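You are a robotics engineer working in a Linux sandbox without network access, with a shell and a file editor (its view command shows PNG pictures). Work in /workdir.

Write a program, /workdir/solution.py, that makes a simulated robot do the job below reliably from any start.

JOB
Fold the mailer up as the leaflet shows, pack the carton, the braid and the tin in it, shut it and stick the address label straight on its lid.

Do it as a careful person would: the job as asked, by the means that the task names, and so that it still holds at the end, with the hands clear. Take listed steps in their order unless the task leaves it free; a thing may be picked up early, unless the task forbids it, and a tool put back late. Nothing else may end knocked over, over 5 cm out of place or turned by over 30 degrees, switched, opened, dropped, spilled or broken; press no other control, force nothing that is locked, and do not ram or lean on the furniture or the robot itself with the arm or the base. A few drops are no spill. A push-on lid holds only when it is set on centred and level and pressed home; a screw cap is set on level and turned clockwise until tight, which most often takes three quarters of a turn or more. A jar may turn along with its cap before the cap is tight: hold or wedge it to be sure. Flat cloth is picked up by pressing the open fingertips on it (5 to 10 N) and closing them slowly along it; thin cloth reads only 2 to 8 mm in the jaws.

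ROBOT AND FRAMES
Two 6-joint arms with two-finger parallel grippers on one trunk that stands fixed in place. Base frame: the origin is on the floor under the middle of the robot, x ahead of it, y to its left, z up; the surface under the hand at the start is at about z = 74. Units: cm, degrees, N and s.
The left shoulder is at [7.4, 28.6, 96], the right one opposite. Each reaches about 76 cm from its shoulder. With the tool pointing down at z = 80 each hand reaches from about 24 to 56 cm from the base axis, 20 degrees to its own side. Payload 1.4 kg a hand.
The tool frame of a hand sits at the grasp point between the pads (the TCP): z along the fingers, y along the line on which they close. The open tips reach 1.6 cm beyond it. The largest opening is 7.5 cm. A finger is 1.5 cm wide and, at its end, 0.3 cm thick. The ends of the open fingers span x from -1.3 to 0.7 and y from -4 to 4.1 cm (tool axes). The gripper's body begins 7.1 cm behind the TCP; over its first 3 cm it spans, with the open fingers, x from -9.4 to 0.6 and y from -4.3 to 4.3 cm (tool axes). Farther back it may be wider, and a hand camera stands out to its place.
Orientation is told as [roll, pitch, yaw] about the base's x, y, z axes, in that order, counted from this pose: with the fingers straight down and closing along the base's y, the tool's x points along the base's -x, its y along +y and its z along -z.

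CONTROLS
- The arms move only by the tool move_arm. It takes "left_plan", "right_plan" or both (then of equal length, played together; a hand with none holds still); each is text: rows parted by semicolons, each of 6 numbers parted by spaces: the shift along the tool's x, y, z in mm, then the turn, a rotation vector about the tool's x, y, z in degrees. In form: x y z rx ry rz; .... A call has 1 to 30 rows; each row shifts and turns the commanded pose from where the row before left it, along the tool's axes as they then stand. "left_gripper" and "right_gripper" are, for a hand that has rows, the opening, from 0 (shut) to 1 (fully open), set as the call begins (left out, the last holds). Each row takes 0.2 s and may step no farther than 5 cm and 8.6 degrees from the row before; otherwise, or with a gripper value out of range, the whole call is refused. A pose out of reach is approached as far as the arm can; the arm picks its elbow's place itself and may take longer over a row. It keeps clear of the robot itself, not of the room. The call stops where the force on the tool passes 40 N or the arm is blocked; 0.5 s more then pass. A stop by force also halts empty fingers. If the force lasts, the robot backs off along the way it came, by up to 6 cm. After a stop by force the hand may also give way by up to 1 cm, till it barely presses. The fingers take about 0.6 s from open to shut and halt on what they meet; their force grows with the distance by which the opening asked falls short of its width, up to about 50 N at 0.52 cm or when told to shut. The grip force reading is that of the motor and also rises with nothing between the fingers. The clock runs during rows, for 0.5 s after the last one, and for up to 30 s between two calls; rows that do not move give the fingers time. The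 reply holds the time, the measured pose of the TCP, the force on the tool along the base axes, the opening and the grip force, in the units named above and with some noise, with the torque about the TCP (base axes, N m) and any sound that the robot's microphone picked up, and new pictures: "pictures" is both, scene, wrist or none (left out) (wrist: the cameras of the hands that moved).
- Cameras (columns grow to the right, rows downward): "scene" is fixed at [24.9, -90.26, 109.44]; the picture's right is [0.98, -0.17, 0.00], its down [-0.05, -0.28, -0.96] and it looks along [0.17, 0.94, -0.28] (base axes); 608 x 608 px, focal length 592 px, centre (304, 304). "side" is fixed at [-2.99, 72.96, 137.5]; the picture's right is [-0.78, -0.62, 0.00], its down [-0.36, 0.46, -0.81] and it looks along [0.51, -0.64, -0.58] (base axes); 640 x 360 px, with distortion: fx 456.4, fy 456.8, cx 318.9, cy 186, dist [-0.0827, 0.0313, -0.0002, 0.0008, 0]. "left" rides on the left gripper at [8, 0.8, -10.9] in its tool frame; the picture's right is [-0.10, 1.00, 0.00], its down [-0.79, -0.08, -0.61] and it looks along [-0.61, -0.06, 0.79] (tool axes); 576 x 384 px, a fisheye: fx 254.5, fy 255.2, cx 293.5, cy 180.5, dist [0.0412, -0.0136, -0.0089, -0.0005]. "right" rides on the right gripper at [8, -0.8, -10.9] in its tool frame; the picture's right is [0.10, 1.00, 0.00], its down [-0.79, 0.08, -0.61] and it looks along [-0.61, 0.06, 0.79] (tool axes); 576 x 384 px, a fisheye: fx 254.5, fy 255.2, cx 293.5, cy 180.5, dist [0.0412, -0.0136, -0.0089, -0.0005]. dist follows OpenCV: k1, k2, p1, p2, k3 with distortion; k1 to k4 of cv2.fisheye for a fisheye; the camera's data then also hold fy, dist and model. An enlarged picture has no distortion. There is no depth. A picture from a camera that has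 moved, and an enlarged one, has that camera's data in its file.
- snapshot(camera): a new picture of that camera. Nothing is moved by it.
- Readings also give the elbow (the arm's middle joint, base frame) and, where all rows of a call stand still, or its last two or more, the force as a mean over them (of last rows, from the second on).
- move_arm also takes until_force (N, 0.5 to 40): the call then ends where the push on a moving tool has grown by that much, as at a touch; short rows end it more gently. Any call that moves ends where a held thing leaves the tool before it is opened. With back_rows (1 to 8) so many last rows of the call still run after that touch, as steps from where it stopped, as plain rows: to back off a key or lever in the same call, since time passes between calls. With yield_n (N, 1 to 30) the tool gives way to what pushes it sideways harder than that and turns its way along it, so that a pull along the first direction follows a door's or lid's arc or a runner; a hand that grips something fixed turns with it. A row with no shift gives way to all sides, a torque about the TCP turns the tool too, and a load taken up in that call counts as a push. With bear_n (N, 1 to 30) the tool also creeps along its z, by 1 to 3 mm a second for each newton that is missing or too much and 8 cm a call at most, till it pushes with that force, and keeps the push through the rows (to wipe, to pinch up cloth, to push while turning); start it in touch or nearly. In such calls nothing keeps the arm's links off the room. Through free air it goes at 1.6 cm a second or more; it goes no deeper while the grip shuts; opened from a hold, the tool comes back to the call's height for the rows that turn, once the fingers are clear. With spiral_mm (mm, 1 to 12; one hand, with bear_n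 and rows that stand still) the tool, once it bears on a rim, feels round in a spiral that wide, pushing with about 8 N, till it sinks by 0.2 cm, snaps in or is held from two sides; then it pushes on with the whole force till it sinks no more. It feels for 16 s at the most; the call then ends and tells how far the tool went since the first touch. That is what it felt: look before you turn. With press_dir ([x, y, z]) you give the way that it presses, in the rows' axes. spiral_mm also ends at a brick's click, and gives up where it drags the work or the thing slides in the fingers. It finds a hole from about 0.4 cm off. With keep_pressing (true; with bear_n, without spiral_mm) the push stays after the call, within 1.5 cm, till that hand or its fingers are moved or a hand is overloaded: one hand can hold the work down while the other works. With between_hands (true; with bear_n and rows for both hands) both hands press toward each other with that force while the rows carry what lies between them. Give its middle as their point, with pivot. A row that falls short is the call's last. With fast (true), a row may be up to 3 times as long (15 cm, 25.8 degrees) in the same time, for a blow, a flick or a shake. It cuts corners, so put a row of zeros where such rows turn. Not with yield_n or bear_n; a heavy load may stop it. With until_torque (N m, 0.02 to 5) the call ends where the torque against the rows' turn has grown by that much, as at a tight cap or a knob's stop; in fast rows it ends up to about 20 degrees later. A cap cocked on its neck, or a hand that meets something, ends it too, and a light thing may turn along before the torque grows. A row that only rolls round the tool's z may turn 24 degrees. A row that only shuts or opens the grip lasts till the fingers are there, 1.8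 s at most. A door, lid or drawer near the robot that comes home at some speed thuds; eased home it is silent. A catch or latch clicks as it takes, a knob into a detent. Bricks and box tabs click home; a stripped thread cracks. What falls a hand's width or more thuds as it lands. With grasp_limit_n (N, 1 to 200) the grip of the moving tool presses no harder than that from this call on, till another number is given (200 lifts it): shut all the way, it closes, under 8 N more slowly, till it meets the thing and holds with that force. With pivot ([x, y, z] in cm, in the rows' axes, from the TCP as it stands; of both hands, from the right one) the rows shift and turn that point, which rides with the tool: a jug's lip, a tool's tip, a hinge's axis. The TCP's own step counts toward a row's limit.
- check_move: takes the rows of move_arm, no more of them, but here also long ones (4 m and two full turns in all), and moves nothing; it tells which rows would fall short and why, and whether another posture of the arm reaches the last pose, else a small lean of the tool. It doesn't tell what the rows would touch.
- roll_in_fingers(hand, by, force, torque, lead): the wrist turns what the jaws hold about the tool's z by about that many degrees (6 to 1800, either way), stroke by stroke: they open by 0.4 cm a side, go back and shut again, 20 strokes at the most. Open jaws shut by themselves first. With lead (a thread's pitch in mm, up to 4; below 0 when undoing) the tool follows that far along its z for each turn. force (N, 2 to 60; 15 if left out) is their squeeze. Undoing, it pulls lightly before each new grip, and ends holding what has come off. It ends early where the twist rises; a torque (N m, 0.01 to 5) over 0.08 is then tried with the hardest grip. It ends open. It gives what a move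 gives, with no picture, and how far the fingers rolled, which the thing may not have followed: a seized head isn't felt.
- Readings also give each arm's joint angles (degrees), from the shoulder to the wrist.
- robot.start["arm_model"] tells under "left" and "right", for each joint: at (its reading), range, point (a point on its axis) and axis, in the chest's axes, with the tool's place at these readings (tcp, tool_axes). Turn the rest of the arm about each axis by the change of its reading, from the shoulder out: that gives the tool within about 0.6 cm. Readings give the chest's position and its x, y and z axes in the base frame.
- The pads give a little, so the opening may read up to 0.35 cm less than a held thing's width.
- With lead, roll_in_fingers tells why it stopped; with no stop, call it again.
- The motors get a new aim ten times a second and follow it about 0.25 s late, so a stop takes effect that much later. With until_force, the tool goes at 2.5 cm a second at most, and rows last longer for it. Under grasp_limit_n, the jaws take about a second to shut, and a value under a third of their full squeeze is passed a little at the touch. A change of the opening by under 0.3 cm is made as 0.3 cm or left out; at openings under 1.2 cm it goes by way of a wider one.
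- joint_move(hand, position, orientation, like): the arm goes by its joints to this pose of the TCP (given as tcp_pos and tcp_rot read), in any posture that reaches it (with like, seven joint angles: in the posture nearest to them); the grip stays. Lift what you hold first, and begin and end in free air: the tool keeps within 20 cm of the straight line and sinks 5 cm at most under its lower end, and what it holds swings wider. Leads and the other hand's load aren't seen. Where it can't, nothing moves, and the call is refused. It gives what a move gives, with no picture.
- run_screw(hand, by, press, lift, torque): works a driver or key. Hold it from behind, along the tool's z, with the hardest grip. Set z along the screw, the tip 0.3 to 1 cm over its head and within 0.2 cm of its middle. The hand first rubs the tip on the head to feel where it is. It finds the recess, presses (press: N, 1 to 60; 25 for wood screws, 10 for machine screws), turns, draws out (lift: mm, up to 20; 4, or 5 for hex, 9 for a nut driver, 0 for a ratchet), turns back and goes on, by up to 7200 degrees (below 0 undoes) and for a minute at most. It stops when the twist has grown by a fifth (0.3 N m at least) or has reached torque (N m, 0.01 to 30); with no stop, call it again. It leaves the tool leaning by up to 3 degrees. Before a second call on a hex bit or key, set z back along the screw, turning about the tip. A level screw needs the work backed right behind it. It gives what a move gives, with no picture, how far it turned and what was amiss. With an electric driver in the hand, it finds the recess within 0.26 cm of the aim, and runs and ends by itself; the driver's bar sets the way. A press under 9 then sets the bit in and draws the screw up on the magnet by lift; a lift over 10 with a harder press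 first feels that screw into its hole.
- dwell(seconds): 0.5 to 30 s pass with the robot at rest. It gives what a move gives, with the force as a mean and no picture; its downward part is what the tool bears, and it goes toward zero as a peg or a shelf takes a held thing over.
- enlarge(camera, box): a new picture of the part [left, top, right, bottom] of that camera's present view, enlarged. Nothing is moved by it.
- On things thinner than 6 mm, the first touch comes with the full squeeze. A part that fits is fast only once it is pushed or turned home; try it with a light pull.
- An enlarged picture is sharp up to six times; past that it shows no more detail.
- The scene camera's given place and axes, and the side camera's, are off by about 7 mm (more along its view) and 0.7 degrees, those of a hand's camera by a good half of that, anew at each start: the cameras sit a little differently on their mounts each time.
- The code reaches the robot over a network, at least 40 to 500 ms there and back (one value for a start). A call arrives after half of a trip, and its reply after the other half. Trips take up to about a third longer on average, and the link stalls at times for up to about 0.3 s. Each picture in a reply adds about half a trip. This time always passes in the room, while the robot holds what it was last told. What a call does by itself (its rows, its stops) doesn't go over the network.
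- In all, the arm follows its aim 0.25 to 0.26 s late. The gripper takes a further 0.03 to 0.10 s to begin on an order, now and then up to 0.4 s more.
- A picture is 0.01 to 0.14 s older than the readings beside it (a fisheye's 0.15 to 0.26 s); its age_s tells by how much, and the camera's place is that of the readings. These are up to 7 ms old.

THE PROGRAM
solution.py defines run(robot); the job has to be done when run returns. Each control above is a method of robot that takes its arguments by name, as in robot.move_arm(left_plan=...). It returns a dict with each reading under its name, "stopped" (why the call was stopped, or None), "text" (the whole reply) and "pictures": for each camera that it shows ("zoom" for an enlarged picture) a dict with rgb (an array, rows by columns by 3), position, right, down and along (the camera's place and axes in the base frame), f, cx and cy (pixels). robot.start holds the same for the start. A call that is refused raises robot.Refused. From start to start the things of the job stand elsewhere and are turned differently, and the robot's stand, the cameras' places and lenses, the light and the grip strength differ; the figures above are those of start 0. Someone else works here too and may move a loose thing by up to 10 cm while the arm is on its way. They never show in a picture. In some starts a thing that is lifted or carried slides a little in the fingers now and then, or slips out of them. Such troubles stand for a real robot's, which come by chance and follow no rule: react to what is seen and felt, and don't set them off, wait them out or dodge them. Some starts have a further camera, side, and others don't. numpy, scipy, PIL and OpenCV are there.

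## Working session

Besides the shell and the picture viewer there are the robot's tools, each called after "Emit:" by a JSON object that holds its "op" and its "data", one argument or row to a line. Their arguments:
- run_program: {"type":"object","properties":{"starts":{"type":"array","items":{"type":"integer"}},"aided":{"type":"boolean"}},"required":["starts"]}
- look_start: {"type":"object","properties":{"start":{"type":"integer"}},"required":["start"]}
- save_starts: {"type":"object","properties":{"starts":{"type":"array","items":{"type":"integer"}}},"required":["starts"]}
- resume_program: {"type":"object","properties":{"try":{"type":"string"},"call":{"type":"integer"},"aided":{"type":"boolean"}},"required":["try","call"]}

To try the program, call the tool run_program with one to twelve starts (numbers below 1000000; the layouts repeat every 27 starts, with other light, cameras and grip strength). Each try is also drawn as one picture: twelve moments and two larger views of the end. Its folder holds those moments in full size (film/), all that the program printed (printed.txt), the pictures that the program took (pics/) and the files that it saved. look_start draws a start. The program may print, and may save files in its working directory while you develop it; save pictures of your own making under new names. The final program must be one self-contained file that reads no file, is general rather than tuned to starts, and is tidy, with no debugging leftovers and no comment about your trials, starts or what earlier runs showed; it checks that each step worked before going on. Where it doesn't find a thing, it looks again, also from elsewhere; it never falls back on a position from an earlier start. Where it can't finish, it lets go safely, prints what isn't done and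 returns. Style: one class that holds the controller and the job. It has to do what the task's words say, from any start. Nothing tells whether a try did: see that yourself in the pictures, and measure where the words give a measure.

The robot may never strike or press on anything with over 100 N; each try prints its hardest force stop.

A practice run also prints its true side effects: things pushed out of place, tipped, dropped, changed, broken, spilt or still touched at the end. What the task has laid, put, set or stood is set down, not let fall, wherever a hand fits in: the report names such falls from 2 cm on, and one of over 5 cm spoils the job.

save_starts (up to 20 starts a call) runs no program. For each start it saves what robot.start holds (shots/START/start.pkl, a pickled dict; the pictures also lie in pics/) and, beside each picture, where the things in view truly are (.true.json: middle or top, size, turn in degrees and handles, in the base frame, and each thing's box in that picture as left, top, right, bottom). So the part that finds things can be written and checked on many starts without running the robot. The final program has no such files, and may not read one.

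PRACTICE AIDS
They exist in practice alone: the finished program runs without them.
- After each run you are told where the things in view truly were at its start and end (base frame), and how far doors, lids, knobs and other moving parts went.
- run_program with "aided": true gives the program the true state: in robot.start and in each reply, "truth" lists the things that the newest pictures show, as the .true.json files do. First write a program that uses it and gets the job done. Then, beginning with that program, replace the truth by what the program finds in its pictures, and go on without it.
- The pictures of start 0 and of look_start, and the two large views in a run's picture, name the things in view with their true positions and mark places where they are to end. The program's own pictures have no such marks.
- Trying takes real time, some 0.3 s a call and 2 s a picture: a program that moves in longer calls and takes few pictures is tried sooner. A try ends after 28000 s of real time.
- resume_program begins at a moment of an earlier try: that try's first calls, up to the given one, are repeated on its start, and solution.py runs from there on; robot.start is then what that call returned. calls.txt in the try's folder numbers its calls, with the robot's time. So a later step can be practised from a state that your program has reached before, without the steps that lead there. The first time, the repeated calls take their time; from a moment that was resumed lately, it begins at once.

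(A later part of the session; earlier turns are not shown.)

```bash
cd /workdir; sed -n 1757,1939p solution.py; cat > /tmp/sheet2.py <<'EOF'
from PIL import Image, ImageDraw
import glob
looks = {1068:(290,316,342),1069:(279,305,331),1070:(296,322,347),1071:(296,322,347),1072:(285,311,336),1073:(282,308,334),1074:(280,305,331),1075:(296,322,348),1076:(296,322,347),1077:(282,308,334)}
W,H=250,200
im=Image.new('RGB',(6*W,5*H))
dr=ImageDraw.Draw(im)
for k,(s,ns) in enumerate(looks.items()):
    d=glob.glob(f'runs/14[23]_start{s}')[0]
    for j,n in enumerate(ns):
        p=Image.open(f'{d}/pics/{n:03d}_right.png').convert('RGB').crop((168,40,418,240))
        x,y=((k//5)*3+j)*W,(k%5)*H
        im.paste(p,(x,y)); dr.text((x+3,y+3),f'{s} {n}',fill=(255,255,0))
im.save('/tmp/inside_final10.png')
EOF
python3 /tmp/sheet2.py
```

```text
    def spot_label(self):
        """Looks at the feeder until the label is seen from straight in front of it; gives its place."""
        place, sure = np.r_[self.feeder.mean(0) - (3, 0), -90], False
        for up in (9, 5, 5, 12, 5, 5):
            def at(pitch):
                return pose((0, -3.2, FEEDER + up), across('left', 0, pitch))

            pitch = self.least_pitch('left', lambda p: [at(p)], range(0, 46, 5), place)
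            self.drive({'left': self.swing('left', at(pitch), place)}, {'left': OPENING}, step=4)
            seen, share = find_label(self.view('left'), place, FEEDER)
            if share > .45:
                if sure and (np.abs(seen - place) < [1.5, 1.5, 6]).all():
                    corners = seen[:2] @ [1, 1j] + np.exp(1j * np.radians(seen[2])) * FEEDER_CORNERS
                    self.feeder = np.c_[corners.real, corners.imag]
                    return seen
                place = seen
            sure = share > .45
        raise Trouble('the label was not found')

    @staticmethod
    def picking(turn, tilt, side):
        """Poses in the label's frame: before its free end, round it, pinching it, and peeling it off."""
        axes, low = edgewise(turn, tilt, side), np.array([0, -2.4, FEEDER + .1])
        back, tip = -unit(axes[:, 2] * [1, 1, 0]), np.array([0, -1.45 - 1.5 * cos(tilt), FEEDER + 1.5 * sin(tilt)])
        points = low + 4 * back + 5 * Z, low + 3.5 * back, low, tip, tip + 2 * Z, tip + 8 * Z
        return [pose(point, axes) for point in points]

    @staticmethod
    def laying(turn, side, v=0):
        """Poses that set the label's far end on the lid, lower the rest and then back out from under it."""
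        points = (0, -.95, 7.5), (0, -.95, 5.1), (0, -2.15, 3.3), (0, -2.65, 1.1), (0, -5.55, 1.3), (-6, -5.8, 7)
        return [pose(np.add((LABEL_AT, v, HEIGHT + CARD / 2), point), edgewise(turn, 40, side)) for point in points]

    def plan_label(self, label):
        """The way of holding the label and the place for the box that leave the arms most room."""
        room, plans = [u + 1j * v for u in range(-14, 15, 2) for v in range(-6, 7, 2)], []
        for side, turn in ((-1, 0), (-1, 8), (-1, -15), (1, 0), (1, -15), (1, -30)):
            leeway, tilt = max((min(2.5, self.leeway('left', self.picking(turn, tilt, side)[1::2], label)), tilt)
                               for tilt in (45, 38, 30))
            plans.append((2.5 - leeway + abs(turn) / 50 + side / 2, turn, tilt, side))
        best = np.inf,
        for cost, turn, tilt, side in sorted(plans):
            if cost < best[0]:
                poses = [('left', self.laying(turn + by, side)[k]) for by, k in ((5, 0), (-5, 0), (0, 4), (0, 5))]
                place, more = self.roomy_place(room, poses + [('right', self.dab(LABEL_AT - 2, 5))], 2.5)
                best = min(best, (cost + more, turn, tilt, side, place), key=lambda plan: plan[0])
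        return best[1:]

    def turn_box(self, goal):
        """Slides the shut box to a place between a fingertip of each hand."""
        def at(hand, out, up=0, force=0):
            return leaning(hand, pitches[hand], out, up, force)

        def leaning(hand, pitch, out=0, up=0, force=0):
            g = SIDE[hand]
            return pose((g * (OUTER + .35 + out), 0, 3 + up), across(hand, 25, pitch), push=-g * force * U)

        pitches = {hand: max(self.least_pitch(hand, lambda p: [leaning(hand, p), leaning(hand, p, 4, 8)],
                                              range(10, 51, 5), place) for place in (self.place, goal))
                   for hand in HANDS}
        self.move({hand: [at(hand, 4, 8), at(hand, 3, 3), at(hand, 1)] for hand in HANDS}, BOTH_SHUT)
        self.move({hand: [at(hand, 0), at(hand, 0, 0, 6)] for hand in HANDS}, step=.4, hold=1)
        self.drive({hand: [self.to_base(at(hand, 0, 0, 6), place) for place in np.linspace(self.place, goal, 5)]
                    for hand in HANDS}, step=1, hold=1)
        self.place = goal
        self.move({hand: [at(hand, 0), at(hand, 1.5), at(hand, 3, 3), at(hand, 4, 8), self.aside(hand)]
                   for hand in HANDS})

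    def pick_label(self, label, turn, tilt, side):
        """Pinches the label's free end and peels it off the feeder."""
        above, before, around, pinch, *peeling = self.picking(turn, tilt, side)
        self.drive({'left': self.swing('left', above, label)}, {'left': 3})
        self.go('left', before, place=label, step=2)
        self.go('left', around, place=label, step=.7, hold=1)
        self.go('left', pinch, place=label, grip=0, hold=5, step=.4, grasp_limit_n=20)
        self.go('left', peeling[0], place=label, step=.5)
        self.go('left', peeling[1], place=label, step=1)

    def dab(self, u, v, up=0, force=0):
        """The pose with the right hand's shut fingertips on the label."""
        return pose((u, v, HEIGHT + CARD / 2 + up), along('right', 40, -12), tip_for(30), -force * Z)

    def lay_label(self, turn, side):
        """Lays the held label on the lid from its far end on, and smooths it down; tells whether it was in the hand."""
        above = self.laying(turn, side)[0]
        self.go('right', self.hover('right', (12.5, 5.5, 15), along('right', 15)), grip=OPENING)
        self.drive({'left': self.swing('left', lifted(above, (-14, -2, 2))) + [self.to_base(above)]}, hold=1)
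        tcp, tool, _ = self.where('left')
        hanging = frame_of(self.place)[1] @ spin(-47 * U)
        (out, askew), share = find_held_label(self.view('right'), tcp + TIP * tool[:, 2], hanging)
        if share < .4:
            return False
        ways = (self.laying(turn - part * askew, side, -.7 * part * out) for part in (1, .7, .4) if share > .7)
        above, *lowering, out, away = next((way for way in ways if self.reaches('left', way)), self.laying(turn, side))
        beside = pose((13, 3, 12), along('right', 40))
        self.move({'left': [above], 'right': [beside]}, {'right': 0}, hold=1)
        self.go('left', *lowering, step=.5)
        self.go('right', self.dab(LABEL_AT, 2.8, 3), self.dab(LABEL_AT, 2.8, 1))
        top, _ = self.press('right', lambda up, push: self.dab(LABEL_AT, 2.8, up, push), 9)
        self.go('left', lowering[-1], grip=1, hold=3)
        self.go('left', out, step=.4)
        self.go('right', self.dab(LABEL_AT, 2.8, top), self.dab(LABEL_AT, 2.8, top + 2), beside)
        self.go('left', away, step=2)
        self.drive({'left': self.swing('left', self.aside('left', 23))})
        self.go('right', self.dab(LABEL_AT, 2.8, top + 3))
        way = []
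        for k, v in enumerate(np.linspace(3.6, -3.6, 10)):
            u = LABEL_AT + 1.5 * (-1) ** k
            way += [self.dab(u, v, top + up, push) for up, push in [(.8, 0), (0, 0), *[(0, 6)] * 3, (0, 0), (.8, 0)]]
        self.go('right', *way, step=.8)
        return True

    def stick_label(self):
        """Takes the label from the feeder and sticks it on the lid."""
        for _ in range(3):
            self.move({hand: [self.aside(hand)] for hand in HANDS}, BOTH_OPEN)
            label = self.spot_label()
            turn, tilt, side, goal = self.plan_label(label)
            if np.abs(goal - self.place).max() > .1:
                self.drive({'left': self.swing('left', self.aside('left'))})
                self.turn_box(goal)
                label = self.spot_label()
            self.pick_label(label, turn, tilt, side)
            self.look(['right'])
            if self.lay_label(turn, side):
                break
        else:
            raise Trouble('the label could not be picked up')
        self.go('right', self.dab(LABEL_AT, 0, 6), self.hover('right', (-3, -1, 15), along('right')), grip=OPENING)
        place, share = find_label(self.view('right'), self.place, HEIGHT + CARD / 2, 12)
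        self.go('right', self.hover('right', (14, -3, 17), along('right')))
        if share < .5 or abs(place[2] - self.place[2]) > 8:
            raise Trouble('the label is not seen straight on the lid')

    # ------------------------------------------------------------ the job

    def fold(self):
        """Folds the flat blank into an open box with both side walls locked."""
        self.crease_back_ear('right')
        self.crease_back_ear('left')
        self.stand_front_wall()
        self.crease_front_ear('left')
        self.crease_front_ear('right')
        self.raise_back_wall()
        self.roll_side('right')
        self.lock_side('right')
        self.change_hands()
        self.roll_side('left')
        self.lock_side('left')

    def withdraw(self):
        """Puts back what is carried, opens both hands and lifts them clear."""
        if self.carrying:
            with suppress(Trouble):
                self.drive({'right': self.swing('right', self.to_mailer(self.way_back[0]))})
                self.drive({'right': self.way_back}, step=1, hold=1)
            self.carrying = None
        for hand in HANDS:
            try:
                here = self.where(hand)
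                self.drive({hand: [here] * 3 + [raised_to(here, 16)]},
                           {hand: min(OPENING, self.gap(hand) + 1.5)}, step=2)
            except Trouble as trouble:
                print(f'The {hand} hand is not clear: {trouble}.')

    def run(self):
        steps = [('fold the mailer', (self.look_around, self.square_up, self.fold)),
                 ('pack the carton, the braid and the tin', (self.pack,)),
                 ('shut the lid', (self.make_room_for_lid, self.crease_wings, self.fold_tuck, self.shut_lid)),
                 ('stick the label on', (self.stick_label,))]
        for k, (_, parts) in enumerate(steps):
            try:
                for part in parts:
                    part()
            except (Trouble, self.robot.Refused) as trouble:
                print(f'Stopped because {trouble}. Not done:', '; '.join(name for name, _ in steps[k:]) + '.')
                self.withdraw()
                return
        print('The mailer is folded, packed, shut and labelled.')


def run(robot):
    MailerJob(robot).run()
```

View /tmp/inside_final10.png

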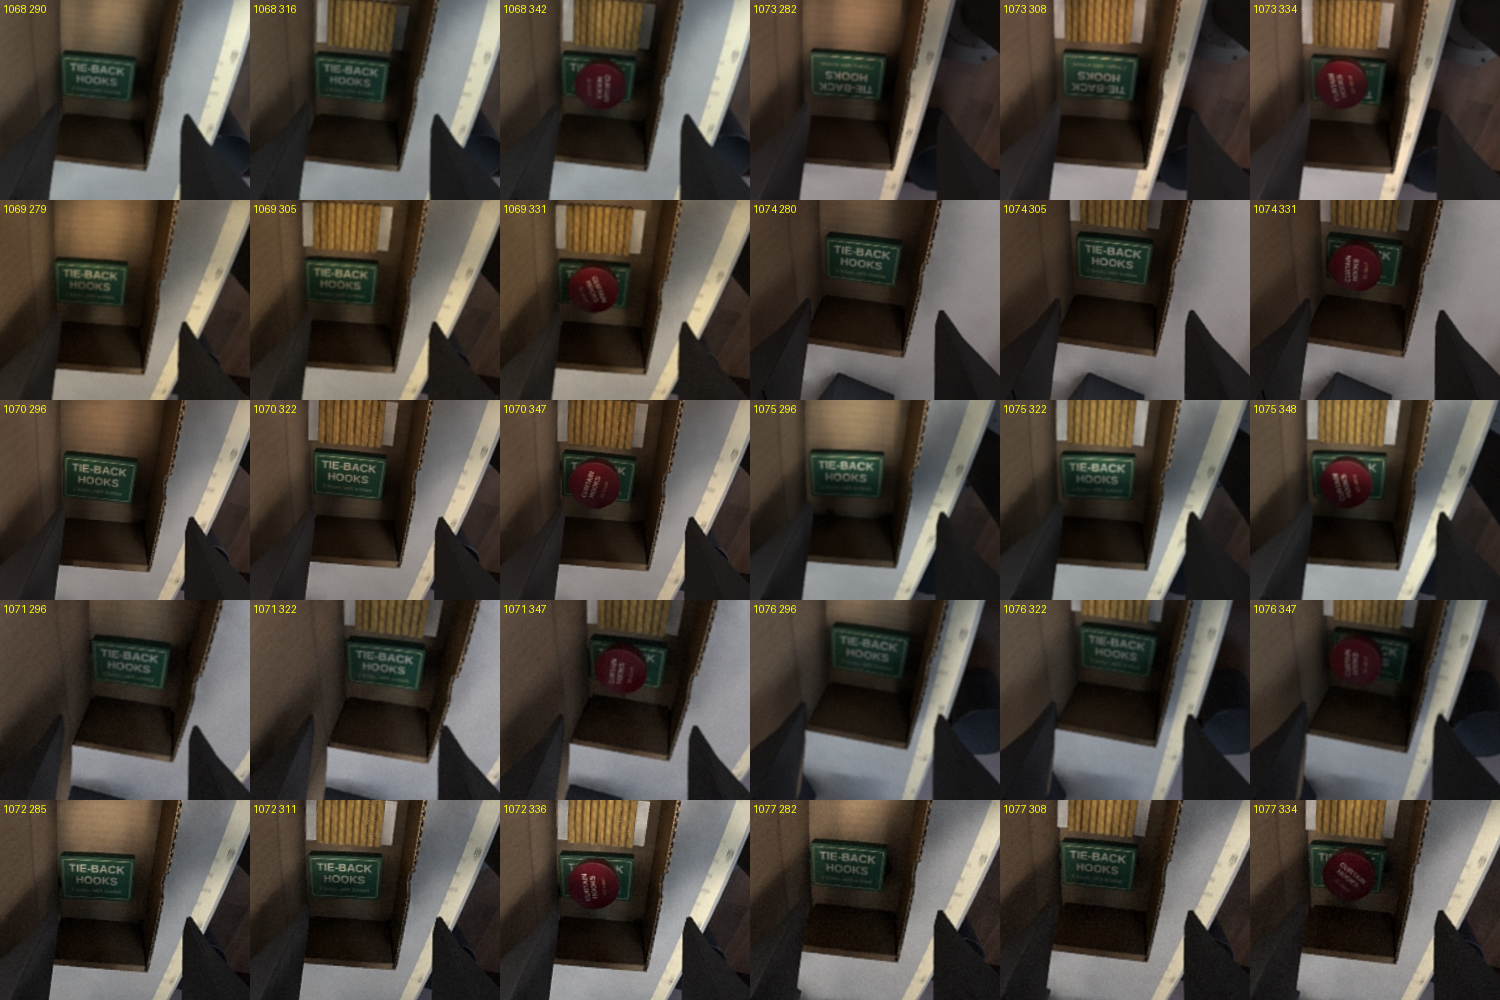

